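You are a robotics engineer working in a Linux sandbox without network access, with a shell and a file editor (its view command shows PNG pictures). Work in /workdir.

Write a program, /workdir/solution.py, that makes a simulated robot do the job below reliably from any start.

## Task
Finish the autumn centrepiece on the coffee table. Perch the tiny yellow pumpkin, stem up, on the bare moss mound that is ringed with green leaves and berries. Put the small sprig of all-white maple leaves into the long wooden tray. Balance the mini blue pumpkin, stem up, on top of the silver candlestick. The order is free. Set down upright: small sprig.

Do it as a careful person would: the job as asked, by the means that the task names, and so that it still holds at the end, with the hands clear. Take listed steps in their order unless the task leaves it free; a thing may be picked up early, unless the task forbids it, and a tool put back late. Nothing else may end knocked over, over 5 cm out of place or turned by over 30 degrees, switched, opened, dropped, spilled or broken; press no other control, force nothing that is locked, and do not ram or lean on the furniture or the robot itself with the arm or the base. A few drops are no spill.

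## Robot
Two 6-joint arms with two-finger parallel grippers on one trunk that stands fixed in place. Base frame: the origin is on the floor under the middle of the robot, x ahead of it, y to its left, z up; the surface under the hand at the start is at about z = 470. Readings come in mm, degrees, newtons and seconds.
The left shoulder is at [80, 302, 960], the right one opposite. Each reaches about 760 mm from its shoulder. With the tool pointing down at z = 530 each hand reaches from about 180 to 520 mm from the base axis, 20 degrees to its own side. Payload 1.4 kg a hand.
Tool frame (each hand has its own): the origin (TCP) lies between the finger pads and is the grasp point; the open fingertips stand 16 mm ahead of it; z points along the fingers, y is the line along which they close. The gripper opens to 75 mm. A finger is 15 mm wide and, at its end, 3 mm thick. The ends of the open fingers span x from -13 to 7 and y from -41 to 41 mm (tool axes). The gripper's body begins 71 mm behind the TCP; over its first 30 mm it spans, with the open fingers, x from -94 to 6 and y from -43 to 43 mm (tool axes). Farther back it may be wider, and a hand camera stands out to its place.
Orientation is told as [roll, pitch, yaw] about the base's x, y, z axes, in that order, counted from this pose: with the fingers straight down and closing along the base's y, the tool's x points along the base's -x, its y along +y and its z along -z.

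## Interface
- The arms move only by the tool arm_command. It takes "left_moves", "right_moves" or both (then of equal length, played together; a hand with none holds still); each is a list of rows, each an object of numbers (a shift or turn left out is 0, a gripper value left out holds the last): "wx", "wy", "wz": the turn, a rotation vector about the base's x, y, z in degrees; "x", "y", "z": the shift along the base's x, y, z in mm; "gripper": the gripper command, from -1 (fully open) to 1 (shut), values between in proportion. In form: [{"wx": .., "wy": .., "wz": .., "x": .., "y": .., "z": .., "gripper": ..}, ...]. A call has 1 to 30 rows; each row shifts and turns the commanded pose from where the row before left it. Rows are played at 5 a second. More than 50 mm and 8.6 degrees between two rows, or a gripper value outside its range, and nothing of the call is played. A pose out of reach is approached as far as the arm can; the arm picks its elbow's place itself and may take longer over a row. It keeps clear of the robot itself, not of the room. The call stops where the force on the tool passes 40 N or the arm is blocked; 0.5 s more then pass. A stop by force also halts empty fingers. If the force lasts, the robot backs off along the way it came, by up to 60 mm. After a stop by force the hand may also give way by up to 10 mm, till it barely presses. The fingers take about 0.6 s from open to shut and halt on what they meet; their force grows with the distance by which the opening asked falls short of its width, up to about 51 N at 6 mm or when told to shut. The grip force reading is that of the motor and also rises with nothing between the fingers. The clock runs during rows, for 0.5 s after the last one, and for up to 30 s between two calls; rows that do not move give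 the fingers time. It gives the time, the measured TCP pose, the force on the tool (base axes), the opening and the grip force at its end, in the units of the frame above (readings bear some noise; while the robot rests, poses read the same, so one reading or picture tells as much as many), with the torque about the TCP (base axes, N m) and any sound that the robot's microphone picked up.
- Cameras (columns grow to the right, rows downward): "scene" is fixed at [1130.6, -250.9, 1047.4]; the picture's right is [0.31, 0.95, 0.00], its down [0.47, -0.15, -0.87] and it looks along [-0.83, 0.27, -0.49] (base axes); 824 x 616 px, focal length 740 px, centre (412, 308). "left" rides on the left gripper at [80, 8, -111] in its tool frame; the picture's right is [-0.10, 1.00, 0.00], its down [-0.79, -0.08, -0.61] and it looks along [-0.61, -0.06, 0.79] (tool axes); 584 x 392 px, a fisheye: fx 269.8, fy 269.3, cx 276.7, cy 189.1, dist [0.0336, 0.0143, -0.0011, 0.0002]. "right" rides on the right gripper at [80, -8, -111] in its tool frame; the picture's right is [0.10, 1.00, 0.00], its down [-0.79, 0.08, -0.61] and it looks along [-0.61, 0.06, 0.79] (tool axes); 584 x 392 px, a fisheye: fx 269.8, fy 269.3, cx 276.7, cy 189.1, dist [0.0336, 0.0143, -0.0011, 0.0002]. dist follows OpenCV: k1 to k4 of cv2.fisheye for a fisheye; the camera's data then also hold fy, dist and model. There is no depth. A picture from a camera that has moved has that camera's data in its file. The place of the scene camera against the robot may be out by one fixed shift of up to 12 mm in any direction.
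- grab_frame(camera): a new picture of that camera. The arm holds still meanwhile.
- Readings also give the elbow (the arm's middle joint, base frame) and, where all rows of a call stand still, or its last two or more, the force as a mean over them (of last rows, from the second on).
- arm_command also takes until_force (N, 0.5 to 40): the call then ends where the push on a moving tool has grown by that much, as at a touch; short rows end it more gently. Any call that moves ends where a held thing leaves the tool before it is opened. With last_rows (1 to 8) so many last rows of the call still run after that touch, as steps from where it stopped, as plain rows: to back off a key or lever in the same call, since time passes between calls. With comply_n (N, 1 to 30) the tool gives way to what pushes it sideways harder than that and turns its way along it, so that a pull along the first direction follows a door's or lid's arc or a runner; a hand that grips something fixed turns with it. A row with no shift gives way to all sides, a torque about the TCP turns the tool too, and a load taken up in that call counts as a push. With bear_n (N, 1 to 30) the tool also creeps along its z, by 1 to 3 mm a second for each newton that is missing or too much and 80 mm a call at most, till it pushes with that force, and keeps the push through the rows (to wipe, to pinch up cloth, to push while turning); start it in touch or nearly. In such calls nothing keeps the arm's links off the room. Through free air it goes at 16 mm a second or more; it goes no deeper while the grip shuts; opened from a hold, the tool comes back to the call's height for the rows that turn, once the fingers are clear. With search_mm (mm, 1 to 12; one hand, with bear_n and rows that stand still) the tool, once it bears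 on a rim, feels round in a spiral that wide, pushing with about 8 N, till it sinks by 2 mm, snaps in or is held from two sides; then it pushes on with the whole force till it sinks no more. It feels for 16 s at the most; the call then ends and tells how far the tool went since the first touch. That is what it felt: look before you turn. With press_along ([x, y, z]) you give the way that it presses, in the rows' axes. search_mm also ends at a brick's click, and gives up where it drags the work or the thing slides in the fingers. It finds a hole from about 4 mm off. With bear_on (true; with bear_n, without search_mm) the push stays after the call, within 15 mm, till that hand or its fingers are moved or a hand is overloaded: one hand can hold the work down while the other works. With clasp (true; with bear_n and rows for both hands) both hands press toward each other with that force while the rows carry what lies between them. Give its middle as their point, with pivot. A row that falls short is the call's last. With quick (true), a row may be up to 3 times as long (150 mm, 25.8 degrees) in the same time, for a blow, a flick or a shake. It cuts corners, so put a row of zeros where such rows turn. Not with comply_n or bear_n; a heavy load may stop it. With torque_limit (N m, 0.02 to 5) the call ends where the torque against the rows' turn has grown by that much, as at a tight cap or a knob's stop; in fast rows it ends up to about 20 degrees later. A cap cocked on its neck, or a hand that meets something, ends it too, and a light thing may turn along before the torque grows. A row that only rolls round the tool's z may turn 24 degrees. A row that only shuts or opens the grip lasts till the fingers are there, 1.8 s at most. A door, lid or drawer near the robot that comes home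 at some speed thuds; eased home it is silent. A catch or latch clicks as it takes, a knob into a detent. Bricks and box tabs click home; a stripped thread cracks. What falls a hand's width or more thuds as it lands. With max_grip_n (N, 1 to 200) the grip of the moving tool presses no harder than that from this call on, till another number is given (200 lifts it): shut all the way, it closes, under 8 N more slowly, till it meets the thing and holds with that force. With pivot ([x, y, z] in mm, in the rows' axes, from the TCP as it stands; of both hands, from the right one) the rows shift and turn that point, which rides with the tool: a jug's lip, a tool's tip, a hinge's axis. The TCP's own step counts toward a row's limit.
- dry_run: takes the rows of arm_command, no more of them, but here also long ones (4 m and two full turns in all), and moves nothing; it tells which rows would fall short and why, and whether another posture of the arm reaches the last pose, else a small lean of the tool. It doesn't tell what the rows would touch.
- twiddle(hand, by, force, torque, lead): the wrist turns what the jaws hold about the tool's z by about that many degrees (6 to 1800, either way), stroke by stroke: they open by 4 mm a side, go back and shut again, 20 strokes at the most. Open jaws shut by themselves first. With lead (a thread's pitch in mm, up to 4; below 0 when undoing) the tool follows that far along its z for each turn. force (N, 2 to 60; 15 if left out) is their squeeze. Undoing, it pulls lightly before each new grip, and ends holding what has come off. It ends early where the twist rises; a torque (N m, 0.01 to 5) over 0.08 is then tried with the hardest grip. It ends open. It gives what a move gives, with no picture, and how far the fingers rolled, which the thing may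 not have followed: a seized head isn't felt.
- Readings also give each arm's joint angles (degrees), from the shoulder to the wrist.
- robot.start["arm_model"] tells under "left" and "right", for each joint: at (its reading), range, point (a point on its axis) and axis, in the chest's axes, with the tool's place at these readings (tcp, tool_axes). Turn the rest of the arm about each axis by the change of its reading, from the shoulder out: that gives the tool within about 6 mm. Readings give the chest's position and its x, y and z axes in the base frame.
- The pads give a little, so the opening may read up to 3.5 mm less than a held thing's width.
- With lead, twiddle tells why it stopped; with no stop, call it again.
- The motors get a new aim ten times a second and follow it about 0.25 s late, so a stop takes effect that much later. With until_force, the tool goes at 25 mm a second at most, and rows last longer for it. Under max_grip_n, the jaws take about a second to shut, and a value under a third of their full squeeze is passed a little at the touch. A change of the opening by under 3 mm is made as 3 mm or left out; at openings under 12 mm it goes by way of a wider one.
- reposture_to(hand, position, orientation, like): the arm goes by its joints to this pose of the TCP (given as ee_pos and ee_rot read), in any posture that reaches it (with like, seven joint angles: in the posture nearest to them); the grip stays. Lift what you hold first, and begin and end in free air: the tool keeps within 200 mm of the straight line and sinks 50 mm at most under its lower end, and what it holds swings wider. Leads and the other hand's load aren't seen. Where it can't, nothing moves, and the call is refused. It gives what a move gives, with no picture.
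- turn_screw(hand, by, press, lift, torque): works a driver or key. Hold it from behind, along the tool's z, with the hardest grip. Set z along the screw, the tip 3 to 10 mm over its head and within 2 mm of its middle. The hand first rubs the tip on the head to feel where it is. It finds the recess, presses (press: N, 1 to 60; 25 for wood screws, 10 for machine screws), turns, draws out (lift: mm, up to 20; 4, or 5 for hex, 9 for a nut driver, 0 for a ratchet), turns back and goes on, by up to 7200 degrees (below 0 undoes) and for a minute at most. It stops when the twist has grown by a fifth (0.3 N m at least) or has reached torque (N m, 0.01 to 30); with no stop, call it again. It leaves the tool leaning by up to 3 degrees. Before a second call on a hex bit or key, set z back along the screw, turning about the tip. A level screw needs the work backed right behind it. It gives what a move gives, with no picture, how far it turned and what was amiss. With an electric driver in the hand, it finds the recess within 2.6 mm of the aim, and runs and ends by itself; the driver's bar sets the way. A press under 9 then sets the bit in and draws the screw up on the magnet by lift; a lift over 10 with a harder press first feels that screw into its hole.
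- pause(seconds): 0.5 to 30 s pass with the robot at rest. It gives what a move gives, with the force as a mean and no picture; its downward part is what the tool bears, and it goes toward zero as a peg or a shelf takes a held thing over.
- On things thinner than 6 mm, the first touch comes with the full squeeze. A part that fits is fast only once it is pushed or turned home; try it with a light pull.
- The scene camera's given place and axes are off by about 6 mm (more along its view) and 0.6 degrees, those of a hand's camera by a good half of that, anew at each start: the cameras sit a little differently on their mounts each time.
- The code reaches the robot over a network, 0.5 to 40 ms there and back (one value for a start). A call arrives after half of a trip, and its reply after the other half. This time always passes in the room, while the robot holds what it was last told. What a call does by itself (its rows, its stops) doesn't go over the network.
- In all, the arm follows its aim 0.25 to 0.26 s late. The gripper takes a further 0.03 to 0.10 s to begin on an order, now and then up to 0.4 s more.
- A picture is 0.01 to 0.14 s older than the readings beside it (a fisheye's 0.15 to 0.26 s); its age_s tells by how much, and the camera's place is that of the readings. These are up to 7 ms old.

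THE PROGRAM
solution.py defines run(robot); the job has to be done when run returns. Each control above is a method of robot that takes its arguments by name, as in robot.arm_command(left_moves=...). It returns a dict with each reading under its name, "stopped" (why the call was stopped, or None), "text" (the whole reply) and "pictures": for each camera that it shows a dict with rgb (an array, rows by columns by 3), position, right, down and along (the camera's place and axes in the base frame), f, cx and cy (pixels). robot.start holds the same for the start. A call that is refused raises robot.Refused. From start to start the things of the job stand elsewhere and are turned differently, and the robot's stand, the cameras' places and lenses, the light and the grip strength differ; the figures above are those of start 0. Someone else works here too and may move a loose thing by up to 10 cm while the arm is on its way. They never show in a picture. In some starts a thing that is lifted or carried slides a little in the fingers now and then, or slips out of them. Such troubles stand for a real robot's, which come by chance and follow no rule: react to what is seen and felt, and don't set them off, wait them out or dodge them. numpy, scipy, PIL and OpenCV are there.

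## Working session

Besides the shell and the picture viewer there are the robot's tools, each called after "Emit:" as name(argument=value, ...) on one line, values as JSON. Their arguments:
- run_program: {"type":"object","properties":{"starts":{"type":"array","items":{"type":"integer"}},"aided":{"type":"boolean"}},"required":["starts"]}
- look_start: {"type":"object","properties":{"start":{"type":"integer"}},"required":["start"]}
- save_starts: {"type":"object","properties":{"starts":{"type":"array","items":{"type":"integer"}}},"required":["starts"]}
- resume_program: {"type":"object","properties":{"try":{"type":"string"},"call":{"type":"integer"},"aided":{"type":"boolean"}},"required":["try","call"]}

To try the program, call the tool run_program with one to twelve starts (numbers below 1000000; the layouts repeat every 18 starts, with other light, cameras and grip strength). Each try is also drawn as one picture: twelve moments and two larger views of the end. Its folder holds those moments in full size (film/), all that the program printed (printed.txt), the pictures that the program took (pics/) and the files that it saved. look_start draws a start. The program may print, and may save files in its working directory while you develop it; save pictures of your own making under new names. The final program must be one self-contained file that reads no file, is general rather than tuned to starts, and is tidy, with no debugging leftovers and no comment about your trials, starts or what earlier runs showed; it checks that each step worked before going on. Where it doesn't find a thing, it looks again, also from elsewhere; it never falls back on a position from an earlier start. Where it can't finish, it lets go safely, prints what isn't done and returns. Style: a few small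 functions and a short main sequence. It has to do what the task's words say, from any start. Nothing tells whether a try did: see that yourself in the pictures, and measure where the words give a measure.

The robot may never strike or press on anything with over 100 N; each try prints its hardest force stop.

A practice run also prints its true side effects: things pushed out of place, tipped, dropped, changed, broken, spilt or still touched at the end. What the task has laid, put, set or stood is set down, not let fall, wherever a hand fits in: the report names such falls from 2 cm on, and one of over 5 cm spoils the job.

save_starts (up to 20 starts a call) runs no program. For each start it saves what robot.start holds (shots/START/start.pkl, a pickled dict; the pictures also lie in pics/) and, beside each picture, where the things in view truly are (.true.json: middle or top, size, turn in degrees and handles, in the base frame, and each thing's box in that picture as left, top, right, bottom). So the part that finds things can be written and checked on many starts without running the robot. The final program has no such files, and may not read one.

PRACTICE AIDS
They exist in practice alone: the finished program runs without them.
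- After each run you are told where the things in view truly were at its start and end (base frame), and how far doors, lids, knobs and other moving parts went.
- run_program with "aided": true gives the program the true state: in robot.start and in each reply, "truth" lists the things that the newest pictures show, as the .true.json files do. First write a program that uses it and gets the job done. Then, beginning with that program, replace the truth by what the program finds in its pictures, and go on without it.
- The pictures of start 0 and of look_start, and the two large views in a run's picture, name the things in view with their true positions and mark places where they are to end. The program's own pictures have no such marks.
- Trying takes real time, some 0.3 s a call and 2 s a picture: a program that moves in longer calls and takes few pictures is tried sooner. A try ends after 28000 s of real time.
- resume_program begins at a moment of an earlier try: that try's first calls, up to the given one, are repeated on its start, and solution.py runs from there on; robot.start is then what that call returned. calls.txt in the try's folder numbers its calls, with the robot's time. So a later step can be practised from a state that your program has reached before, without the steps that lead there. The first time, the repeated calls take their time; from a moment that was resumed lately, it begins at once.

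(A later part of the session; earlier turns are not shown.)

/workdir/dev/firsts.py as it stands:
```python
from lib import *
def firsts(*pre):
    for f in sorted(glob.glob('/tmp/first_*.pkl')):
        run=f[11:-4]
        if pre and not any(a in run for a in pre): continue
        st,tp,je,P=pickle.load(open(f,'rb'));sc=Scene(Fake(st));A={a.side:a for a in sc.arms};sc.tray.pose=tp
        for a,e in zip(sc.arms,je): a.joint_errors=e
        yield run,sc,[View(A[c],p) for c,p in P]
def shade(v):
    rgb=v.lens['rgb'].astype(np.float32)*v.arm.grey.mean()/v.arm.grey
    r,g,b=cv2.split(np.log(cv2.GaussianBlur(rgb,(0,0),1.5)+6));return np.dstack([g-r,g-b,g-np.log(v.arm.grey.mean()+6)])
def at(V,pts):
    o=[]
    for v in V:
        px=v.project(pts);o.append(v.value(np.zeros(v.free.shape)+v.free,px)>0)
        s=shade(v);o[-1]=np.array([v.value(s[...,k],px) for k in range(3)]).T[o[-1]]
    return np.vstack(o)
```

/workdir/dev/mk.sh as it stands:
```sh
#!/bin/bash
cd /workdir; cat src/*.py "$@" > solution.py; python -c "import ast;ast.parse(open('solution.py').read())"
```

View /workdir/runs/032_start300006/film.png

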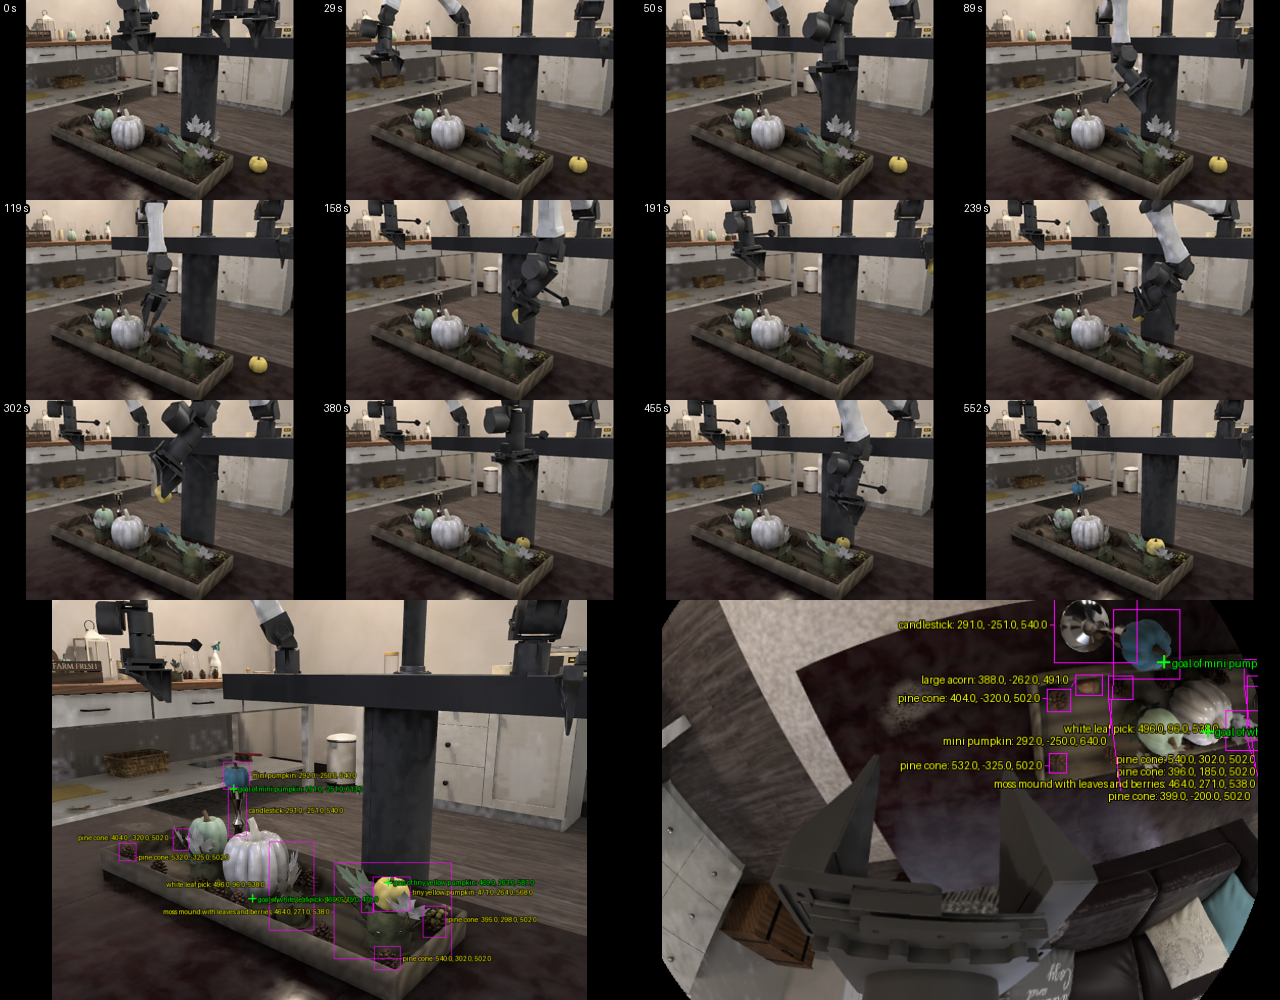

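```bash
cd /workdir; sed -n 120,420p runs/032_start300006/calls.txt | awk '{printf "%s:%s:%s  ", $1,$2,substr($4,1,1)} END {print ""}'; ls runs/032_start300006/pics | tr '\n' ' ' | head -c 4000; cat dev/show.py
```

```text
120:226.4:a  121:226.4:g  122:231.5:a  123:231.5:g  124:238.9:a  125:238.9:g  126:240.6:a  127:240.6:g  128:242.1:a  129:242.1:g  130:243.6:a  131:243.6:g  132:244.7:a  133:245.6:a  134:246.6:a  135:247.5:a  136:248.4:a  137:249.4:a  138:250.3:a  139:251.3:a  140:252.2:a  141:253.2:a  142:256.7:a  143:257.6:a  144:263.0:a  145:265.4:a  146:265.4:g  147:269.6:a  148:269.7:g  149:272.9:a  150:272.9:g  151:276.4:a  152:276.4:g  153:279.7:a  154:279.7:g  155:284.8:a  156:284.8:g  157:288.6:a  158:291.0:a  159:291.0:g  160:295.5:a  161:295.5:g  162:298.7:a  163:298.8:g  164:302.2:a  165:302.2:g  166:305.5:a  167:305.6:g  168:310.6:a  169:310.6:g  170:319.1:a  171:319.2:g  172:320.8:a  173:320.9:g  174:322.3:a  175:322.4:g  176:323.8:a  177:323.9:g  178:324.9:a  179:325.8:a  180:326.8:a  181:327.7:a  182:328.7:a  183:329.6:a  184:330.5:a  185:331.3:a  186:332.4:a  187:335.2:a  188:337.9:a  189:338.9:a  190:345.4:a  191:347.0:a  192:349.3:a  193:349.3:g  194:353.8:a  195:353.8:g  196:357.1:a  197:357.1:g  198:360.1:a  199:360.1:g  200:363.6:a  201:363.6:g  202:368.7:a  203:368.7:g  204:373.3:a  205:375.7:a  206:375.7:g  207:380.1:a  208:380.2:g  209:383.4:a  210:383.4:g  211:386.4:a  212:386.5:g  213:389.9:a  214:389.9:g  215:394.9:a  216:395.0:g  217:402.4:a  218:409.0:a  219:411.8:a  220:412.9:a  221:412.9:g  222:414.6:a  223:414.6:g  224:416.3:a  225:416.3:g  226:417.8:a  227:417.8:g  228:418.9:a  229:420.9:a  230:422.4:a  231:422.4:g  232:427.4:a  233:427.4:g  234:428.9:a  235:428.9:g  236:430.7:a  237:430.8:g  238:432.3:a  239:432.4:g  240:433.4:a  241:434.4:a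  242:435.3:a  243:436.2:a  244:437.2:a  245:438.1:a  246:438.8:a  247:440.0:a  248:442.7:a  249:443.7:a  250:443.7:g  251:448.9:a  252:455.4:a  253:456.2:a  254:457.3:a  255:457.4:g  256:459.2:a  257:459.2:g  258:461.1:a  259:461.1:g  260:462.6:a  261:462.6:g  262:464.7:a  263:466.2:a  264:466.3:g  265:471.8:a  266:471.9:g  267:473.5:a  268:473.6:g  269:475.2:a  270:475.3:g  271:477.0:a  272:477.0:g  273:478.1:a  274:479.0:a  275:479.9:a  276:480.9:a  277:481.8:a  278:482.8:a  279:483.7:a  280:484.7:a  281:485.7:a  282:486.4:a  283:487.6:a  284:490.5:a  285:491.6:a  286:491.7:g  287:493.9:a  288:494.9:a  289:499.0:a  290:501.6:a  291:501.6:g  292:505.8:a  293:505.9:g  294:509.1:a  295:509.1:g  296:512.3:a  297:512.3:g  298:515.8:a  299:515.8:g  300:520.8:a  301:520.9:g  302:524.3:a  303:526.8:a  304:526.9:g  305:531.1:a  306:531.1:g  307:534.4:a  308:534.5:g  309:537.7:a  310:537.7:g  311:541.1:a  312:541.2:g  313:546.2:a  314:546.2:g  315:550.9:a  316:552.4:a  
000_left.json 000_left.png 000_right.json 000_right.png 000_scene.json 000_scene.png 004_right.json 004_right.png 006_right.json 006_right.png 009_right.json 009_right.png 011_right.json 011_right.png 014_right.json 014_right.png 017_right.json 017_right.png 021_left.json 021_left.png 023_left.json 023_left.png 026_left.json 026_left.png 028_left.json 028_left.png 031_left.json 031_left.png 034_left.json 034_left.png 041_right.json 041_right.png 044_right.json 044_right.png 046_right.json 046_right.png 048_right.json 048_right.png 055_right.json 055_right.png 059_right.json 059_right.png 061_right.json 061_right.png 063_right.json 063_right.png 066_right.json 066_right.png 077_right.json 077_right.png 084_left.json 084_left.png 086_left.json 086_left.png 088_left.json 088_left.png 090_left.json 090_left.png 097_left.json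 097_left.png 101_left.json 101_left.png 103_left.json 103_left.png 106_left.json 106_left.png 108_left.json 108_left.png 121_right.json 121_right.png 124_right.json 124_right.png 126_right.json 126_right.png 128_right.json 128_right.png 130_right.json 130_right.png 133_right.json 133_right.png 137_left.json 137_left.png 139_left.json 139_left.png 141_left.json 141_left.png 143_left.json 143_left.png 146_left.json 146_left.png 148_left.json 148_left.png 151_left.json 151_left.png 153_left.json 153_left.png 155_left.json 155_left.png 157_left.json 157_left.png 173_right.json 173_right.png 176_right.json 176_right.png 178_right.json 178_right.png 180_right.json 180_right.png 182_right.json 182_right.png 185_right.json 185_right.png 188_left.json 188_left.png 190_left.json 190_left.png 192_left.json 192_left.png 195_left.json 195_left.png 197_left.json 197_left.png 199_left.json 199_left.png 202_left.json 202_left.png 204_left.json 204_left.png 206_left.json 206_left.png 208_left.json 208_left.png 225_right.json 225_right.png 227_right.json 227_right.png 230_right.json 230_right.png 232_right.json 232_right.png 234_right.json 234_right.png 236_right.json 236_right.png 239_left.json 239_left.png 242_left.json 242_left.png 244_left.json 244_left.png 246_left.json 246_left.png 248_left.json 248_left.png 250_left.json 250_left.png 256_right.json 256_right.png 258_right.json 258_right.png 260_right.json 260_right.png 262_right.json 262_right.png 266_right.json 266_right.png 269_right.json 269_right.png 271_right.json 271_right.png 273_right.json 273_right.png 275_right.json 275_right.png 286_right.json 286_right.png 292_left.json 292_left.png 294_left.json 294_left.png 296_left.json 296_left.png 298_left.json 298_left.png 301_left.json 301_left.png 303_left.json 303_left.png 305_left.json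 305_left.png 307_left.json 307_left.png 309_left.json 309_left.png 324_left.json 324_left.png 329_right.json 329_right.png 332_right.json 332_right.png 334_right.json 334_right.png 336_right.json 336_right.png 338_right.json 338_right.png 340_right.json 340_right.png 343_left.json 343_left.png 345_left.json 345_left.png 348_left.json 348_left.png 350_left.json 350_left.png 352_left.json 352_left.png 354_left.json 354_left.png from lib import *
# show.py RUN [first call] [last call] : tracked views with model outlines
run=sys.argv[1];lo=int(sys.argv[2]) if len(sys.argv)>2 else 0;hi=int(sys.argv[3]) if len(sys.argv)>3 else 9999
L=pickle.load(open(f'/workdir/runs/{run}/log.pkl','rb'));P=pickle.load(open(f'/workdir/runs/{run}/poses.pkl','rb'))
sc=Scene(Fake(L[0][2]));TH={t.name:t for t in(*sc.loose,sc.mound)};ims={}
for k,name,pose,hand,cam,free in P:
    if not lo<=k<=hi: continue
    c=L[k][1]['camera'];p=L[k][2]['pictures'][c];v=View.__new__(View);v.lens=p;v.camera=cam
    im=ims.setdefault(k,bright(p['rgb'],.6));fr=np.unpackbits(free)[:392*584].reshape(392,584)
    cv2.drawContours(im,cv2.findContours(fr,cv2.RETR_LIST,cv2.CHAIN_APPROX_NONE)[0],-1,(0,0,255),1)
    th=TH[name]
    for b in th.bodies: dots(im,v.project(silhouette(carried(pose,b),cam[:3,3])[0]),(255,0,0),.8)
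    if th is sc.sprig: dots(im,v.project(carried(pose,th.LEAVES.reshape(-1,3))),(0,255,0),1.5);dots(im,v.project(carried(pose,[th.PINCH])),(255,0,255),2)
    cv2.putText(im,str(k),(5,20),0,.6,(255,255,0))
grid(list(ims.values()),3,'/workdir/pics/m.png')
```

```bash
cd /workdir; cat dev/tap.py; dev/mk.sh dev/tap.py; wc -l solution.py
```

```text
import pickle as _pickle, time as _time, traceback as _tb
np.set_printoptions(precision=1, suppress=True, linewidth=200)
LOG = []
TRUTH = {}
_NM = {'blue pumpkin': 'mini pumpkin', 'yellow pumpkin': 'tiny yellow pumpkin', 'candlestick': 'candlestick', 'moss mound': 'moss mound with leaves and berries', 'white sprig': 'white leaf pick'}
def note(*a):
    print(len(LOG) - 1, *a, file=open('notes.txt', 'a'))
class Tap:
    def __init__(s, robot):
        s.robot, s.start, s.Refused = robot, robot.start, robot.Refused
        LOG.append(('start', {}, robot.start))
    def __getattr__(s, name):
        def call(**kw):
            r = getattr(s.robot, name)(**kw)
            LOG.append((name, kw, r))
            if name == 'grab_frame':
                TRUTH.clear(); TRUTH.update({t['name']: t for t in r.get('truth', [])})
            if r.get('stopped'): note('STOPPED', r['stopped'])
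            if name == 'arm_command' and ('sound' in r['text'] or 'hear' in r['text']): note('SOUND', [l for l in r['text'].split('\n') if 'sound' in l or 'hear' in l])
            return r
        return call
def _true(th):
    t = TRUTH.get(_NM[th.name])
    if not t: return None
    p = np.array([*t['centre'][:2], t['foot_top_z'][0]])
    if th.name == 'moss mound': p += [6, -8, 1]
    if th.name == 'white sprig': p += carried(turn(t['yaw'] * Z), [6, -0.5, 1])
    return p, t['tilt'], t['yaw']
POSES = []
_track = Thing.track
def _tr(self, views, *a, **k):
    b = self.place.copy(); self.match = 0; view = views[-1]
    try: return _track(self, views, *a, **k)
    finally:
        t = _true(self)
        POSES.append((len(LOG) - 1, self.name, self.pose.copy(), view.hand.copy(), view.camera.copy(), np.packbits(view.free)))
        note('  track', self.name, self.place, 'moved', self.place - b, 'm %.2f' % self.match, *(('err', self.place - t[0], 'tilt', t[1]) if t else ()), 'w', view.arm.opening)
Thing.track = _tr
_follow = Arm.follow
def _fo(self, poses, **k):
    try: return _follow(self, poses, **k)
    finally:
        if distance(self.pose, poses[-1]) > 5: note('   off by', round(distance(self.pose, poses[-1]), 1), k, len(poses))
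Arm.follow = _fo
_measure = Thing.measure
def _me(self, *a):
    self.match = _measure(self, *a); return self.match
Thing.measure = _me
_plan = plan
def plan(scene, thing, goals):
    t0 = _time.process_time(); way = _plan(scene, thing, goals)
    k = [i for i, (g, _) in enumerate(thing.grips()) if np.allclose(g, way.grip)]
    note('   planned', thing.name, way.arm.side, k, 'cost %.0f' % way.cost, 'direct' if any(way.stances[-1] is g for g in goals) else 'RELAY', 'TIPPED' if thing.tipped else '', '%.1fs' % (_time.process_time() - t0)); return way
def _wrap(owner, name, after=None):
    g = globals() if owner is None else None
    f = g[name] if g else getattr(owner, name)
    def w(*a, **k):
        note('>', name, *[x.name for x in a if hasattr(x, 'name')], *[x.side for x in a if hasattr(x, 'side')])
        b = a[0].pose if owner is Arm else None
        try: return f(*a, **k)
        except Trouble as e:
            note('TROUBLE', name, e); raise
        finally:
            if after: after(a, b)
    if g: g[name] = w
    else: setattr(owner, name, w)
_wrap(None, 'pick_up'); _wrap(None, 'set_down'); _wrap(None, 'back_off')
_wrap(Arm, 'touch_down', lambda a, b: note('  sank', change_between(b, a[0].pose), 'foot', (a[0].pose @ a[0].hold)[:3, 3], a[0].reading[a[0].side + '_ft_force'], a[0].angles(b)))
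_wrap(Scene, 'understand', lambda a, b: [note('  ', t.name, t.found, t.place, '%.2f' % getattr(t, 'match', 0), *(('TIPPED', bearing(t.pose[:3, 2])) if getattr(t, 'tipped', 0) else ())) for t in (*a[0].loose, a[0].mound)] + [note('  tray', a[0].tray.pose[:3, 3], [x.joint_errors for x in a[0].arms])])
_run = run
def run(robot):
    try:
        _run(Tap(robot))
    except Exception:
        note(_tb.format_exc()[-600:].replace('\n', ' | ')); print(_tb.format_exc().split('\n')[-2])
    finally:
        _pickle.dump(LOG, open('log.pkl', 'wb')); _pickle.dump(POSES, open('poses.pkl', 'wb'))
1280 solution.py
```

Emit:
run_program(starts=[300006], aided=true)

```text
start 300006: the program ran to its end; ended at 1076 s after 623 calls; force stops 0; side effects: none; picture: runs/033_start300006/film.png
truly, at the start (base frame, mm): tiny yellow pumpkin middle [322.0, 397.0, 494.0], turned 176.0 degrees; moss mound with leaves and berries middle [463.0, 269.0, 538.0], turned -90.0 degrees; white leaf pick middle [293.0, 188.0, 530.0], turned 99.0 degrees; centre tray top [465.0, -15.0, 478.0], turned -90.0 degrees; mini pumpkin middle [299.0, 9.0, 500.0], turned -13.0 degrees; candlestick middle [291.0, -251.0, 540.0], turned -171.0 degrees; small mint pumpkin middle [463.0, -148.0, 567.0], turned -90.0 degrees; pearl pumpkin middle [453.0, -26.0, 548.0], turned -90.0 degrees; pine cone middle [385.0, -59.0, 497.0], turned -40.0 degrees; pine cone middle [396.0, -101.0, 502.0], turned 10.0 degrees; pine cone middle [386.0, 14.0, 499.0], turned -90.0 degrees; pine cone middle [399.0, 55.0, 502.0], turned -40.0 degrees; low moss mound with white leaves middle [473.0, -146.0, 541.0], turned -90.0 degrees; pine cone middle [395.0, 298.0, 502.0], turned 160.0 degrees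; pine cone middle [399.0, -200.0, 502.0], turned 60.0 degrees; centrepiece tray middle [465.0, -15.0, 492.0], turned -90.0 degrees
truly, at the end (base frame, mm): tiny yellow pumpkin middle [464.0, 264.0, 568.0], turned -50.0 degrees; moss mound with leaves and berries middle [463.0, 269.0, 538.0], turned -90.0 degrees; white leaf pick middle [499.0, 104.0, 538.0], turned 43.0 degrees; centre tray top [465.0, -15.0, 478.0], turned -90.0 degrees; mini pumpkin middle [293.0, -249.0, 640.0], turned 10.0 degrees; candlestick middle [291.0, -251.0, 540.0], turned -171.0 degrees; pine cone middle [395.0, 298.0, 502.0], turned 160.0 degrees; pine cone middle [404.0, -320.0, 502.0], turned 110.0 degrees; large acorn middle [384.0, 239.0, 491.0], turned 53.0 degrees; large acorn middle [388.0, -262.0, 491.0], turned 127.0 degrees; pine cone middle [540.0, 302.0, 502.0], turned 50.0 degrees; pine cone middle [532.0, -325.0, 502.0], turned -50.0 degrees; pine cone middle [396.0, 185.0, 502.0], turned -90.0 degrees; pine cone middle [399.0, -200.0, 502.0], turned 60.0 degrees; small mint pumpkin middle [461.0, -164.0, 567.0], turned -85.0 degrees
Trouble: the yellow pumpkin had fallen over and has to be looked at again.
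Trouble: the yellow pumpkin met nothing to stand on.
Trouble: the yellow pumpkin has to be taken anew.
Trouble: the yellow pumpkin had fallen over and has to be looked at again.
Trouble: the left arm did not get where it was sent.
Trouble: the left arm did not get where it was sent.
Trouble: the yellow pumpkin had fallen over and has to be looked at again.
Trouble: the yellow pumpkin had fallen over and has to be looked at again.
Trouble: the yellow pumpkin had fallen over and has to be looked at again.
```

```bash
cd /workdir; cut -c1-210 runs/033_start300006/notes.txt | head -190
```

```text
26 > understand
26    white sprig True [272.5 200.2 469.6] 0.56
26    yellow pumpkin True [309.3 389.9 497.8] 0.85 TIPPED [107.7 124.3]
26    blue pumpkin True [281.1  14.7 471.5] 0.79
26    candlestick True [ 273.7 -242.9  468.4] 0.67
26    moss mound True [452.9 269.4 472.6] 0.62
26   tray [445.5  -6.1 468.6] [array([ 0.6,  4.4, -6.8,  9.5,  0.8,  2.8]), array([-1.1,  0.4,  1.1,  1. ,  4.7,  1.7])]
26    planned white sprig right [8] cost 9 direct  1.6s
26 > pick_up white sprig
31   track white sprig [277.7 201.2 471.1] moved [5.2 0.9 1.5] m 0.93 err [-14.8   7.2   1.1] tilt 0 w 43.5
33   track white sprig [276.7 200.  471.8] moved [-1.  -1.1  0.7] m 0.91 err [-15.8   6.    1.8] tilt 0 w 43.5
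35   track white sprig [276.5 200.6 472.1] moved [-0.2  0.6  0.2] m 0.75 err [-16.    6.6   2.1] tilt 0 w 43.5
37   track white sprig [276.7 201.6 471.9] moved [ 0.2  1.  -0.1] m 0.81 err [-15.8   7.6   1.9] tilt 0 w 43.5
42    planned white sprig right [] cost 1 direct  0.3s
42 > set_down right
44    off by 7.9 {} 23
51 > touch_down right
57   sank [ 0.9 -0.2 -9.6  0.3 -0.3 -0. ] foot [488.8 116.1 478.3] [2.5, 3.7, -3.5] [ 48.3  82.5  67.5 -30.6  -9.4 -14.4]
59    off by 6.4 {'tolerance': 12} 11
61   track white sprig [490.4 118.  475.2] moved [ 1.6  1.9 -3.1] m 0.66 err [-13.3  10.3  -2.8] tilt 0 w 44.5
61    planned yellow pumpkin left [0] cost 19 direct TIPPED 0.3s
61 > pick_up yellow pumpkin
63    off by 15.5 {} 35
66   track yellow pumpkin [296.  392.7 498.2] moved [-13.2   2.8   0.4] m 0.75 err [-26.   -4.3  28.2] tilt 0 w 63.8
68   track yellow pumpkin [296.  391.4 494.8] moved [-0.  -1.2 -3.4] m 0.62 err [-26.   -5.6  24.8] tilt 0 w 63.8
70   track yellow pumpkin [296.5 390.  492.5] moved [ 0.5 -1.4 -2.3] m 0.65 err [-25.5  -7.   22.5] tilt 0 w 63.8
72   track yellow pumpkin [297.3 389.3 491.8] moved [ 0.8 -0.8 -0.7] m 0.61 err [-24.7  -7.7  21.8] tilt 0 w 63.8
76   track yellow pumpkin [297.4 387.5 515.1] moved [-0.1 -0.1  0. ] m 0.60 err [-22.6  -6.5  22.1] tilt 0 w 49.6
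76    planned yellow pumpkin left [] cost 8 direct TIPPED 0.1s
76 > set_down left
79    off by 7.4 {} 62
80   track yellow pumpkin [ 286.3 -144.   533.3] moved [-0.  -0.2  0.3] m 0.52 err [-16.7  -0.    6.3] tilt 88 w 49.6
81    off by 7.2 {'tolerance': 12} 4
82   track yellow pumpkin [ 293.4 -154.2  523.1] moved [ 0.9  0.9 -0.7] m 0.56 err [-17.6   1.8   5.1] tilt 89 w 49.6
84   track yellow pumpkin [ 293.2 -153.6  504.8] moved [ 0.2  0.1 -0. ] m 0.64 err [-17.8   2.4   4.8] tilt 89 w 49.6
86   track yellow pumpkin [ 289.8 -151.8  489.5] moved [-0.1 -0.1  0.1] m 0.71 err [-20.2   2.2   4.5] tilt 89 w 49.6
86 > touch_down left
96   sank [  1.    0.6 -22.8  -0.3  -0.2   0.1] foot [ 291.1 -150.8  466.2] [2.0, -3.4, -4.0] [-61.6  92.9  64.5 -34.   -7.    7.7]
98    off by 5.6 {'tolerance': 12} 11
99 > back_off left
100    off by 15.6 {} 11
100 > back_off right
103    off by 8.7 {} 35
108    off by 7.5 {} 12
123    off by 5.7 {} 12
128 > understand
128    white sprig True [484.  113.8 481.3] 0.46
128    yellow pumpkin True [ 289.9 -137.2  502.1] 0.62 TIPPED [-68.9 107. ]
128    blue pumpkin True [280.5  15.7 475. ] 0.88
128    candlestick True [ 274.3 -240.8  471.2] 0.68
128    moss mound True [454.  269.3 473.5] 0.69
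128   tray [445.5  -6.1 468.6] [array([ 0.6,  4.4, -6.8,  9.5,  0.8,  2.8]), array([-1.1,  0.4,  1.1,  1. ,  4.7,  1.7])]
128    planned yellow pumpkin left [6] cost 49 RELAY TIPPED 2.0s
128 > pick_up yellow pumpkin
132   track yellow pumpkin [ 289.7 -148.3  492.1] moved [ -0.2 -11.   -9.9] m 0.82 err [-22.3   9.7  34.1] tilt 79 w 64.6
134   track yellow pumpkin [ 288.  -152.1  490.1] moved [-1.7 -3.9 -2. ] m 0.90 err [-24.    5.9  32.1] tilt 79 w 64.6
136   track yellow pumpkin [ 287.1 -152.2  491.3] moved [-1.  -0.1  1.2] m 0.88 err [-24.9   5.8  33.3] tilt 79 w 64.6
138   track yellow pumpkin [ 286.3 -152.4  491.7] moved [-0.7 -0.1  0.5] m 0.75 err [-25.7   5.6  33.7] tilt 79 w 64.6
141   track yellow pumpkin [ 284.8 -149.1  515.6] moved [0.2 1.3 0.4] m 0.71 err [-24.2   4.9  35.6] tilt 79 w 49.8
141    planned yellow pumpkin left [] cost 43 RELAY TIPPED 1.9s
141 > set_down left
143   track yellow pumpkin [280.7 131.2 556.3] moved [0.1 0.7 0.2] m 0.71 err [-15.3   8.2  19.3] tilt 80 w 49.8
145   track yellow pumpkin [280.1 129.4 540.5] moved [-0.1 -0.8 -0.2] m 0.64 err [-17.9   7.4  18.5] tilt 80 w 49.8
147   track yellow pumpkin [278.6 130.6 525.4] moved [0.1 0.2 0. ] m 0.68 err [-18.4   7.6  17.4] tilt 80 w 49.8
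149   track yellow pumpkin [281.1 128.8 513.3] moved [-0.2 -0.1 -0. ] m 0.71 err [-19.9   8.8  18.3] tilt 80 w 49.8
149 > touch_down left
160 TROUBLE touch_down the yellow pumpkin met nothing to stand on
160   sank [  1.5  -0.9 -32.3  -0.1  -0.4   0.1] foot [283.1 128.3 480.3] [-1.0, 0.1, 3.1] [-33.3  83.1 108.5 -47.2 -20.9  41.8]
160 TROUBLE set_down the yellow pumpkin met nothing to stand on
160 > back_off left
161 > back_off right
187    off by 6.2 {} 21
188 > understand
188    white sprig True [487.4 117.4 470.4] 0.39
188    yellow pumpkin True [281.1 128.8 513.3] 0.71 TIPPED [-79.  106.8]
188    blue pumpkin True [281.2  17.3 470.1] 0.73
188    candlestick True [ 274.7 -242.3  466.7] 0.66
188    moss mound True [451.4 269.6 470.8] 0.70
188   tray [445.5  -6.1 468.6] [array([ 0.6,  4.4, -6.8,  9.5,  0.8,  2.8]), array([-1.1,  0.4,  1.1,  1. ,  4.7,  1.7])]
188    planned yellow pumpkin left [] cost 1 direct TIPPED 0.1s
188 > set_down left
191   track yellow pumpkin [ 279.6 -100.6  555.4] moved [ 1.2 -2.1 -0.7] m 0.72 err [-16.4  -3.6  28.4] tilt 81 w 47.3
193   track yellow pumpkin [ 280.6 -100.3  541.9] moved [ 0.1 -0.1 -0. ] m 0.68 err [-15.4  -3.3  27.9] tilt 82 w 47.3
195   track yellow pumpkin [ 279.  -100.1  526.4] moved [-0.5 -0.1  0. ] m 0.75 err [-17.   -2.1  27.4] tilt 82 w 47.3
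197   track yellow pumpkin [279.8 -99.3 512.7] moved [ 0.7 -0.2 -0.1] m 0.72 err [-17.2  -2.3  26.7] tilt 82 w 47.3
197 > touch_down left
214   sank [  1.8  -4.1 -26.6  -0.2  -0.2   0. ] foot [ 281.8 -102.8  485.2] [0.6, -3.0, -2.0] [-59.9  87.9  67.2 -17.3  -9.3  16.8]
217 > back_off left
218    off by 10.1 {} 11
218 > back_off right
221    off by 6.1 {} 35
224    off by 6.7 {} 18
246 > understand
246    white sprig True [488.3 115.1 469.3] 0.42
246    yellow pumpkin True [274.8 -83.6 494.6] 0.68 TIPPED [-52.9  90.8]
246    blue pumpkin True [281.7  17.2 470.2] 0.80
246    candlestick True [ 273.9 -243.1  469. ] 0.68
246    moss mound True [453.2 269.1 472.5] 0.64
246   tray [445.5  -6.1 468.6] [array([ 0.6,  4.4, -6.8,  9.5,  0.8,  2.8]), array([-1.1,  0.4,  1.1,  1. ,  4.7,  1.7])]
246    planned blue pumpkin right [2] cost 3 direct  0.8s
246 > pick_up blue pumpkin
251   track blue pumpkin [282.5  18.8 470.8] moved [0.8 1.6 0.6] m 0.95 err [-15.5   7.8   0.8] tilt 0 w 72.4
253   track blue pumpkin [283.1  18.3 470.5] moved [ 0.6 -0.5 -0.3] m 0.88 err [-14.9   7.3   0.5] tilt 0 w 72.4
255   track blue pumpkin [283.1  18.3 470.3] moved [-0.1 -0.  -0.1] m 0.90 err [-14.9   7.3   0.3] tilt 0 w 72.4
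257   track blue pumpkin [283.7  19.  470.5] moved [0.6 0.7 0.2] m 0.75 err [-14.3   8.    0.5] tilt 0 w 72.4
260   track blue pumpkin [282.4  14.9 495.7] moved [ 1.1 -1.3  1.9] m 0.92 err [-14.6   6.9   2.7] tilt 3 w 55.7
260    planned blue pumpkin right [] cost 3 direct  0.0s
260 > set_down candlestick right
261    off by 6.2 {} 20
262   track blue pumpkin [ 279.1 -241.3  666.7] moved [ 0.5 -0.3  0.7] m 0.72 err [-14.9   5.7   1.7] tilt 4 w 55.5
262   track candlestick [ 274.2 -243.3  468.5] moved [ 0.4 -0.2 -0.5] m 0.91 err [-16.8   7.7  -1.5] tilt 0 w 55.5
264   track blue pumpkin [ 268.6 -242.5  648.4] moved [-0.3  0.2  0.4] m 0.80 err [-16.4   6.5   1.4] tilt 4 w 55.5
264   track candlestick [ 273.4 -242.8  468.5] moved [-0.9  0.5  0. ] m 0.90 err [-17.6   8.2  -1.5] tilt 0 w 55.5
266   track blue pumpkin [ 271.2 -243.5  632.2] moved [-0.  0. -0.] m 0.80 err [-15.8   5.5   2.2] tilt 4 w 55.5
266   track candlestick [ 273.5 -243.7  468.7] moved [ 0.2 -0.9  0.2] m 0.80 err [-17.5   7.3  -1.3] tilt 0 w 55.5
268   track blue pumpkin [ 274.6 -242.2  618.5] moved [ 0.1 -0.1  0.1] m 0.80 err [-16.4   5.8   2.5] tilt 4 w 55.5
268 > touch_down right
274   sank [ 0.6 -0.3 -7.6 -0.   0.1 -0.1] foot [ 276.  -242.8  611.4] [1.0, -0.3, 0.8] [ 16.3  47.  132.8 -22.8   8.3 -43.2]
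278   track blue pumpkin [ 276.3 -242.5  608.4] moved [ 0.3  0.3 -3. ] m 0.90 err [-16.7   6.5  -1.6] tilt 0 w 69.3
278    planned yellow pumpkin right [9] cost 28 direct TIPPED 0.6s
278 > pick_up yellow pumpkin
281   track yellow pumpkin [275.1 -80.8 493.8] moved [ 0.3  2.9 -0.8] m 1.00 err [-24.9  19.2  35.8] tilt 85 w 65.4
283   track yellow pumpkin [274.5 -79.6 493.7] moved [-0.6  1.2 -0.1] m 0.95 err [-25.5  20.4  35.7] tilt 85 w 65.4
285   track yellow pumpkin [274.1 -78.9 493.3] moved [-0.4  0.6 -0.4] m 0.95 err [-25.9  21.1  35.3] tilt 85 w 65.4
287   track yellow pumpkin [273.9 -78.4 493.1] moved [-0.2  0.5 -0.2] m 0.87 err [-26.1  21.6  35.1] tilt 85 w 65.4
292   track yellow pumpkin [274.2 -77.4 518.3] moved [0.5 0.6 0. ] m 0.77 err [-26.8  21.6  34.3] tilt 85 w 50.0
292    planned yellow pumpkin right [] cost 5 direct TIPPED 0.1s
292 > set_down right
294   track yellow pumpkin [ 280.3 -107.4  531. ] moved [ 0.2 -0.1  0.2] m 0.96 err [-16.7  15.6  23. ] tilt 141 w 50.0
296   track yellow pumpkin [ 278.6 -108.1  515.3] moved [ 0.1 -0.1  0.2] m 0.92 err [-16.4  15.9  22.3] tilt 140 w 50.0
298   track yellow pumpkin [ 279.  -108.4  500.1] moved [ 0.   0.  -0.1] m 0.96 err [-16.   15.6  22.1] tilt 140 w 50.0
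300   track yellow pumpkin [ 279.7 -108.   485.6] moved [-0.3  0.  -0.2] m 0.89 err [-16.3  15.   22.6] tilt 141 w 50.0
300 > touch_down right
307   sank [ -4.1  -7.2 -11.7  -0.7   0.5   0.4] foot [ 276.5 -116.1  474.2] [0.9, 4.3, -4.4] [ 56.5 100.8  49.4  42.  -20.8 -35.7]
309    off by 8.6 {'tolerance': 12} 11
310 > back_off left
311 > back_off right
316    off by 6.9 {} 17
338 > understand
338    white sprig True [486.2 114.6 476.6] 0.42
338    yellow pumpkin True [ 270.6 -126.2  517. ] 0.94 TIPPED [ 46.5 158.4]
338    blue pumpkin True [ 278.8 -239.7  607.2] 0.62
338    candlestick True [ 273.5 -243.7  468.7] 0.80
338    moss mound True [454.2 269.1 473.7] 0.69
338   tray [445.5  -6.1 468.6] [array([ 0.6,  4.4, -6.8,  9.5,  0.8,  2.8]), array([-1.1,  0.4,  1.1,  1. ,  4.7,  1.7])]
338    planned yellow pumpkin left [10] cost 39 direct TIPPED 0.3s
338 > pick_up yellow pumpkin
341   track yellow pumpkin [ 274.4 -136.3  507.2] moved [  3.8 -10.   -9.7] m 0.93 err [-19.6  -8.3  55.2] tilt 151 w 65.4
342    off by 8.3 {'tolerance': 12} 5
343   track yellow pumpkin [ 272.3 -136.7  507.4] moved [-2.1 -0.4  0.1] m 0.85 err [-21.7  -8.7  55.4] tilt 151 w 65.4
344    off by 38.0 {'tolerance': 12} 5
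344 TROUBLE pick_up the left arm did not get where it was sent
344 > back_off left
345    off by 40.8 {} 12
345 TROUBLE back_off the left arm did not get where it was sent
345 > back_off right
364    off by 7.2 {} 18
373 > understand
373    white sprig True [488.3 114.3 466.5] 0.44
373    yellow pumpkin True [ 276.3 -141.7  501.2] 0.62 TIPPED [ 79.2 118.7]
373    blue pumpkin True [ 279.7 -240.4  606.3] 0.53
373    candlestick True [ 273.5 -243.7  468.7] 0.80
373    moss mound True [451.2 270.  471.2] 0.72
373   tray [445.5  -6.1 468.6] [array([ 0.6,  4.4, -6.8,  9.5,  0.8,  2.8]), array([-1.1,  0.4,  1.1,  1. ,  4.7,  1.7])]
373    planned yellow pumpkin left [12] cost 15 direct TIPPED 0.4s
373 > pick_up yellow pumpkin
377   track yellow pumpkin [ 275.3 -153.2  482.5] moved [ -1.1 -11.5 -18.7] m 0.47 err [-18.7 -25.2  30.5] tilt 151 w 65.4
379   track yellow pumpkin [ 273.6 -152.1  483.7] moved [-1.6  1.2  1.1] m 0.30 err [-20.4 -24.1  31.7] tilt 151 w 65.4
381   track yellow pumpkin [ 271.7 -152.   485.3] moved [-2.   0.1  1.6] m 0.60 err [-22.3 -24.   33.3] tilt 151 w 65.4
383   track yellow pumpkin [ 270.8 -152.3  486.6] moved [-0.8 -0.3  1.3] m 0.50 err [-23.2 -24.3  34.6] tilt 151 w 65.4
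389   track yellow pumpkin [ 269.8 -153.1  511.5] moved [ 0.8 -3.2  1.6] m 0.60 err [-20.2 -28.1  36.5] tilt 151 w 47.9
389    planned yellow pumpkin left [] cost 6 direct TIPPED 0.1s
389 > set_down left
391   track yellow pumpkin [278.4 178.1 532.4] moved [-0.7 -0.7 -1.3] m 0.76 err [-19.6 -23.9  14.4] tilt 67 w 47.9
393   track yellow pumpkin [282.7 178.5 514.6] moved [ 0.1 -0.2 -0.2] m 0.71 err [-21.3 -22.5  13.6] tilt 67 w 47.9
395   track yellow pumpkin [280.2 178.  502.3] moved [-0.1  0.2  0.3] m 0.80 err [-22.8 -23.   14.3] tilt 67 w 47.9
397   track yellow pumpkin [279.8 179.9 487. ] moved [-0.   0.1  0.2] m 0.75 err [-23.2 -21.1  14. ] tilt 67 w 47.9
397 > touch_down left
405   sank [ -0.9   2.1 -17.    0.8   0.2   0. ] foot [279.  182.9 469.6] [1.6, -2.1, -1.5] [-50.5  95.6  71.1  24.5  27.1  43.9]
407    off by 8.5 {'tolerance': 12} 10
408 > back_off left
409    off by 9.0 {} 10
409 > back_off right
430    off by 8.2 {} 12
432    off by 5.7 {} 12
437 > understand
437    white sprig True [489.6 115.7 470.2] 0.42
437    yellow pumpkin True [295.7 207.1 506.8] 0.80 TIPPED [162.5 132.6]
437    blue pumpkin True [ 278.5 -240.2  605.9] 0.64
437    candlestick True [ 273.5 -243.7  468.7] 0.80
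```

View /workdir/runs/033_start300006/film.png

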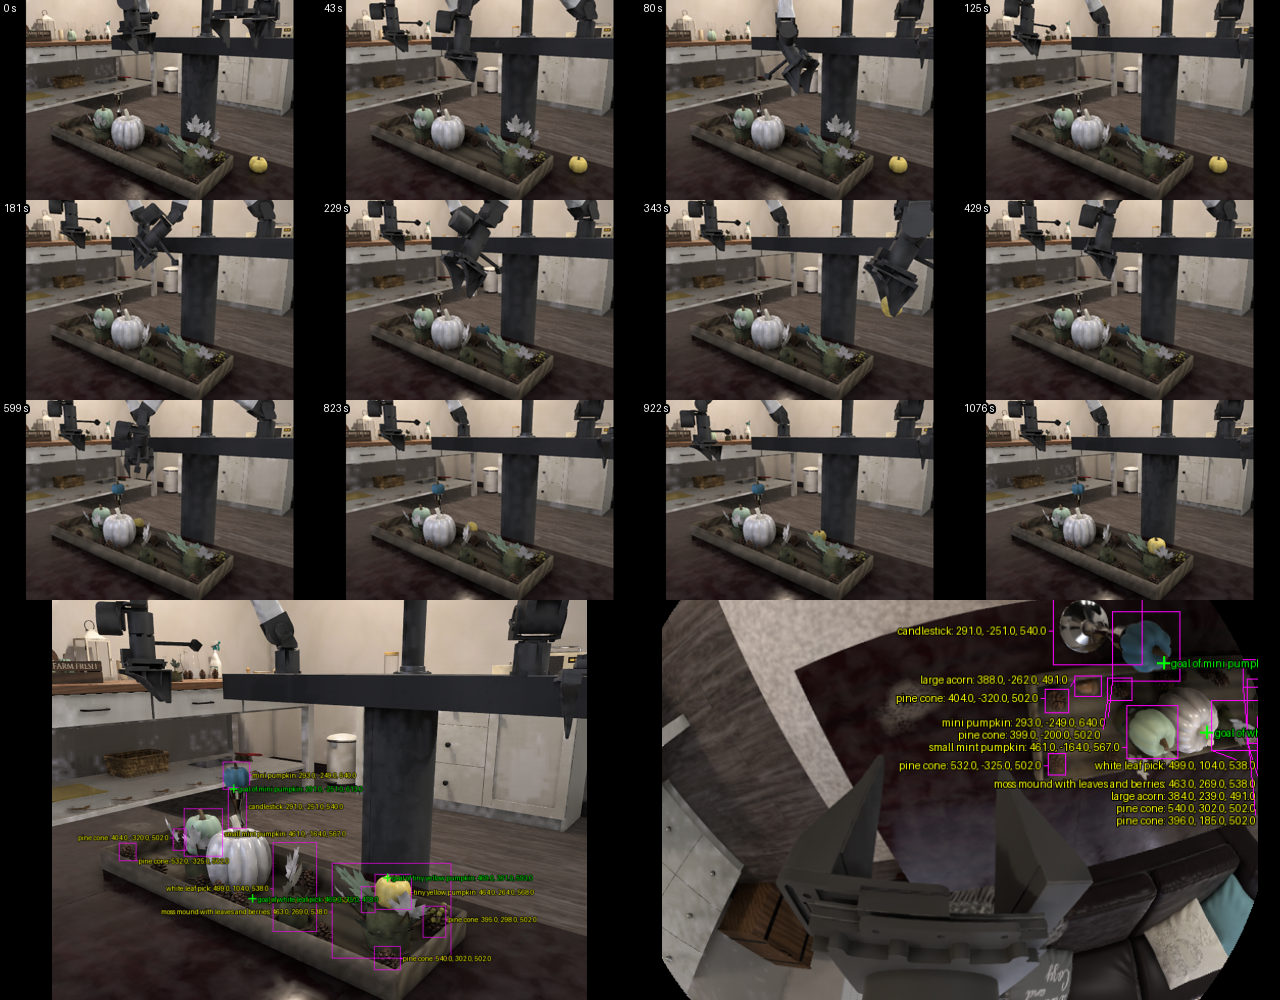

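```bash
cd /workdir/dev; ls; cat lib.py; cat mkset.py; cat sets.py; cat t_all.py; nproc; free -g | head -2
```

```text
_sol.py
a1.py
a2.py
a3.py
a4.py
a5.py
a6.py
a7.py
a8.py
base.py
cam.py
carve.py
colors.pkl
colors.py
colors2.py
drop.py
drop_sprig.py
errfit.py
errs.pkl
ex1.py
ex2.py
ex3.py
ex4.py
firsts.py
kin.py
lib.py
list.py
mk.sh
mkset.py
mont.py
moundviews.pkl
obs.pkl
obs8.pkl
p_step.py
p_survey.py
sets.py
show.py
show2.py
skew.py
sprigviews.pkl
t.py
t_all.py
t_cal.py
t_cal2.py
t_cal3.py
t_calls.py
t_col.py
t_col2.py
t_det.py
t_drop.py
t_end.py
t_err.py
t_fing.py
t_first.py
t_fr.py
t_glob.py
t_grey.py
t_hand.py
t_hand2.py
t_lag.py
t_lie.py
t_log.sh
t_map.py
t_marg.py
t_mound.py
t_mound2.py
t_moves.py
t_obs.py
t_obs3.py
t_outl.py
t_plan.py
t_play.py
t_play2.py
t_reach.py
t_reach2.py
t_rel.py
t_rim.py
t_rim2.py
t_seen.py
t_shape.py
t_skew.py
t_slide.py
t_slide2.py
t_sp.py
t_sp2.py
t_sprig1.py
t_sprig2.py
t_sprigway.py
t_stem0.py
t_stem1.py
t_sup.py
t_table.py
t_td.py
t_td2.py
t_td3.py
t_tip0.py
t_tip1.py
t_tip2.py
t_tray.py
t_trk.py
t_truth.py
t_why.py
t_why2.py
t_wood.py
t_wood2.py
t_wood3.py
t_x.py
t_yaw.py
tap.py
truepose.py
import glob,pickle,sys,time
src=''.join(open(f).read() for f in sorted(glob.glob('/workdir/src/*.py')))
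import os
if open('/workdir/dev/_sol.py').read()!=src:
    open(f'/tmp/_sol{os.getpid()}','w').write(src);os.system(f'cp /tmp/_sol{os.getpid()} /workdir/dev/_s{os.getpid()}; mv /workdir/dev/_s{os.getpid()} /workdir/dev/_sol.py')
from _sol import *
import _sol
from cam import bright,draw,grid
np.set_printoptions(precision=1,suppress=True,linewidth=200)
class Fake:
    def __init__(s,start): s.start=start
def dots(im,uv,col=(255,0,0),r=1):
    for u in uv:
        if np.isfinite(u).all() and abs(u).max()<3000: cv2.circle(im,tuple(np.round(u*16).astype(int)),int(r*16),col,-1,cv2.LINE_AA,4)
from kin import truth
def load(run):
    L=pickle.load(open(f'/workdir/runs/{run}/log.pkl','rb'));st=L[0][2];rb=Fake(st)
    arms={h:Arm(rb,h) for h in('left','right')};V=[];tr=[]
    for h in arms: V.append(View(arms[h],st['pictures'][h]))
    for n,kw,r in L[1:]:
        if n=='arm_command':
            for h in arms:
                if h+'_moves' in kw: arms[h].reading=r
        if n=='grab_frame' and kw['camera'] in arms:
            v=View(arms[kw['camera']],r['pictures'][kw['camera']]);v.truth={t['name']:t for t in r.get('truth',[])};v.width=v.arm.opening;V.append(v)
    return list(arms.values()),V,L
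from lib import *
# mkset.py RUN... : replay look rounds offline; cache calibrated views per round as small records
for run in [r for r in sorted(os.listdir('/workdir/runs')) if any(r.startswith(a) for a in sys.argv[1:])]:
    if os.path.exists(f'/tmp/set_{run}.pkl'): continue
    L=pickle.load(open(f'/workdir/runs/{run}/log.pkl','rb'));N=open(f'/workdir/runs/{run}/notes.txt').read().split('\n')
    ks=[int(l.split()[0]) for l in N if '> understand' in l]
    sc=Scene(Fake(L[0][2]));A={a.side:a for a in sc.arms};rounds=[]
    for j,k in enumerate(ks[:6]):
        fr=[i for i in range(k+1) if L[i][0]=='grab_frame'][-12:];V=[];T={};W=[]
        for i in fr:
            c=L[i][1]['camera'];A[c].reading=[x for n,_,x in L[:i] if n!='grab_frame'][-1]
            V.append(View(A[c],L[i][2]['pictures'][c]));T.update({t['name']:t for t in L[i][2].get('truth',[])});W.append((c,L[i][2]['pictures'][c],A[c].opening))
        if j==0: sc.understand(V)
        rounds.append((k,W,T))
    pickle.dump((sc,rounds),open(f'/tmp/set_{run}.pkl','wb'));print(run,len(rounds),flush=True)
from lib import *
NM={'blue pumpkin':'mini pumpkin','yellow pumpkin':'tiny yellow pumpkin','candlestick':'candlestick','moss mound':'moss mound with leaves and berries','white sprig':'white leaf pick'}
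def rounds(*pre):
    for f in sorted(glob.glob('/tmp/set_*.pkl')):
        run=f[9:-4]
        if not any(run.startswith(a) for a in pre): continue
        old,R=pickle.load(open(f,'rb'));sc=Scene(old.arms[0].robot)
        for a,b in zip(sc.arms,old.arms): a.joint_errors,a.mount_error=b.joint_errors,b.mount_error
        sc.tray.pose,sc.fixed=old.tray.pose,old.fixed
        for a,b in zip((*sc.loose,sc.mound),(*old.loose,old.mound)): a.pose,a.found=b.pose,b.found
        A={a.side:a for a in sc.arms}
        for k,W,T in R:
            V=[]
            for c,p,w in W: A[c].reading={c+'_width':w};V.append(View(A[c],p))
            if sc.edge is None: sc.edge=table_edge(V)
            yield run,k,sc,V,T
from firsts import *
import re
np.set_printoptions(precision=0)
part=int(sys.argv[1]);bias=np.float32(eval(sys.argv[2]));pre=sys.argv[3:]
F=[f for f in sorted(glob.glob('/tmp/first_*.pkl')) if not pre or any(a in f for a in pre)]
for f in F[part::2]:
    run=f[11:-4];st,tp,je,P=pickle.load(open(f,'rb'));sc=Scene(Fake(st));A={a.side:a for a in sc.arms}
    for a in sc.arms: a.grey*=bias
    V=[View(A[c],p) for c,p in P]
    N=open(f'/workdir/runs/{run}/notes.txt').read()
    try: sc.understand(V)
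    except Trouble as e: print(run,e,flush=True);continue
    s=run[4:].ljust(11)+'tray %.0f'%distance(tp,sc.tray.pose)
    for t in (*sc.loose,sc.mound):
        m=re.search(t.name+r' (?:True )?\[([^\]]*)\]',N);s+=' %s %s%s'%(t.name[:2],'%.0f'%np.linalg.norm(t.place-[float(x) for x in m[1].split()]) if t.found and m else 'MISS','TIP' if getattr(t,'tipped',0) else '')
    sp=sc.tray_spots(sc.sprig);low=sc.obstacles(sc.sprig).data;low=low[low[:,2]<550]
    print(s,'edge',sc.edge,'spots',cKDTree(low[:,:2]).query(np.array(sp).reshape(-1,3)[:,:2])[0],'n',len(sc.fixed),'stem %.2f %.2f'%tuple(t.stem_contrast(V,t.pose) for t in (sc.yellow,sc.blue)),flush=True)
2
               total        used        free      shared  buff/cache   available
Mem:               3           0           3           0           0           3
```

```bash
cd /workdir; cut -c1-200 runs/033_start300006/notes.txt | sed -n '190,330p' | grep -v '  track' 
```

```text
437    candlestick True [ 273.5 -243.7  468.7] 0.80
437    moss mound True [452.9 268.8 472.3] 0.66
437   tray [445.5  -6.1 468.6] [array([ 0.6,  4.4, -6.8,  9.5,  0.8,  2.8]), array([-1.1,  0.4,  1.1,  1. ,  4.7,  1.7])]
437    planned yellow pumpkin left [7] cost 32 RELAY TIPPED 2.3s
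437 > pick_up yellow pumpkin
452    planned yellow pumpkin left [] cost 32 RELAY TIPPED 2.3s
452 > set_down left
460 > touch_down left
469   sank [  1.2  -2.7 -14.5  -0.    0.   -0.1] foot [281.1 -61.2 503.5] [3.5, -7.9, -4.3] [-59.8  93.7  44.   28.4   0.1  27.9]
472 > back_off left
473 > back_off right
479    off by 5.6 {} 17
489    off by 6.2 {} 13
501 > understand
501    white sprig True [489.5 115.2 470.5] 0.43
501    yellow pumpkin True [265.5 -41.  499. ] 0.69 TIPPED [ 2.9 82.2]
501    blue pumpkin True [ 278.  -239.2  609. ] 0.52
501    candlestick True [ 273.5 -243.7  468.7] 0.80
501    moss mound True [453.9 269.6 473.6] 0.67
501   tray [445.5  -6.1 468.6] [array([ 0.6,  4.4, -6.8,  9.5,  0.8,  2.8]), array([-1.1,  0.4,  1.1,  1. ,  4.7,  1.7])]
501    planned yellow pumpkin right [4] cost 6 direct TIPPED 0.4s
501 > pick_up yellow pumpkin
515    planned yellow pumpkin right [] cost 4 direct TIPPED 0.1s
515 > set_down right
522    off by 5.2 {'tolerance': 12} 3
523 > touch_down right
526   sank [-1.9  1.3 -5.   0.7 -0.1  0.5] foot [278.   98.2 475.7] [1.7, 1.6, -5.5] [ 54.5  96.6  80.1 -61.9  22.9 -17.1]
529 > back_off left
530 > back_off right
531    off by 9.1 {} 12
532    off by 6.4 {} 28
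553    off by 5.8 {} 12
555    off by 5.3 {} 21
556 > understand
556    white sprig True [487.5 116.5 469.9] 0.43
556    yellow pumpkin True [274.7  94.6 470.1] 0.79
556    blue pumpkin True [ 280.  -240.5  606. ] 0.54
556    candlestick True [ 273.5 -243.7  468.7] 0.80
556    moss mound True [451.4 269.6 471.3] 0.74
556   tray [445.5  -6.1 468.6] [array([ 0.6,  4.4, -6.8,  9.5,  0.8,  2.8]), array([-1.1,  0.4,  1.1,  1. ,  4.7,  1.7])]
556    planned yellow pumpkin left [2] cost 12 direct  0.5s
556 > pick_up yellow pumpkin
569    planned yellow pumpkin left [] cost 11 direct  0.0s
569 > set_down moss mound left
577 > touch_down left
589   sank [ -0.5   0.9 -23.    0.   -0.   -0.5] foot [450.2 268.3 525.8] [3.3, -0.7, -0.7] [-4.9 71.  82.8  0.8 -3.4 15.8]
591    off by 6.8 {'tolerance': 12} 11
593 > back_off left
594 > back_off right
596    off by 5.0 {} 17
614    off by 5.0 {} 13
621 > understand
621    white sprig True [487.8 115.2 470.6] 0.43
621    yellow pumpkin True [448.9 274.5 536.7] 0.79
621    blue pumpkin True [ 278.2 -240.3  606.4] 0.59
621    candlestick True [ 273.5 -243.7  468.7] 0.80
621    moss mound True [447.5 268.  472. ] 1.00
621   tray [445.5  -6.1 468.6] [array([ 0.6,  4.4, -6.8,  9.5,  0.8,  2.8]), array([-1.1,  0.4,  1.1,  1. ,  4.7,  1.7])]
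```

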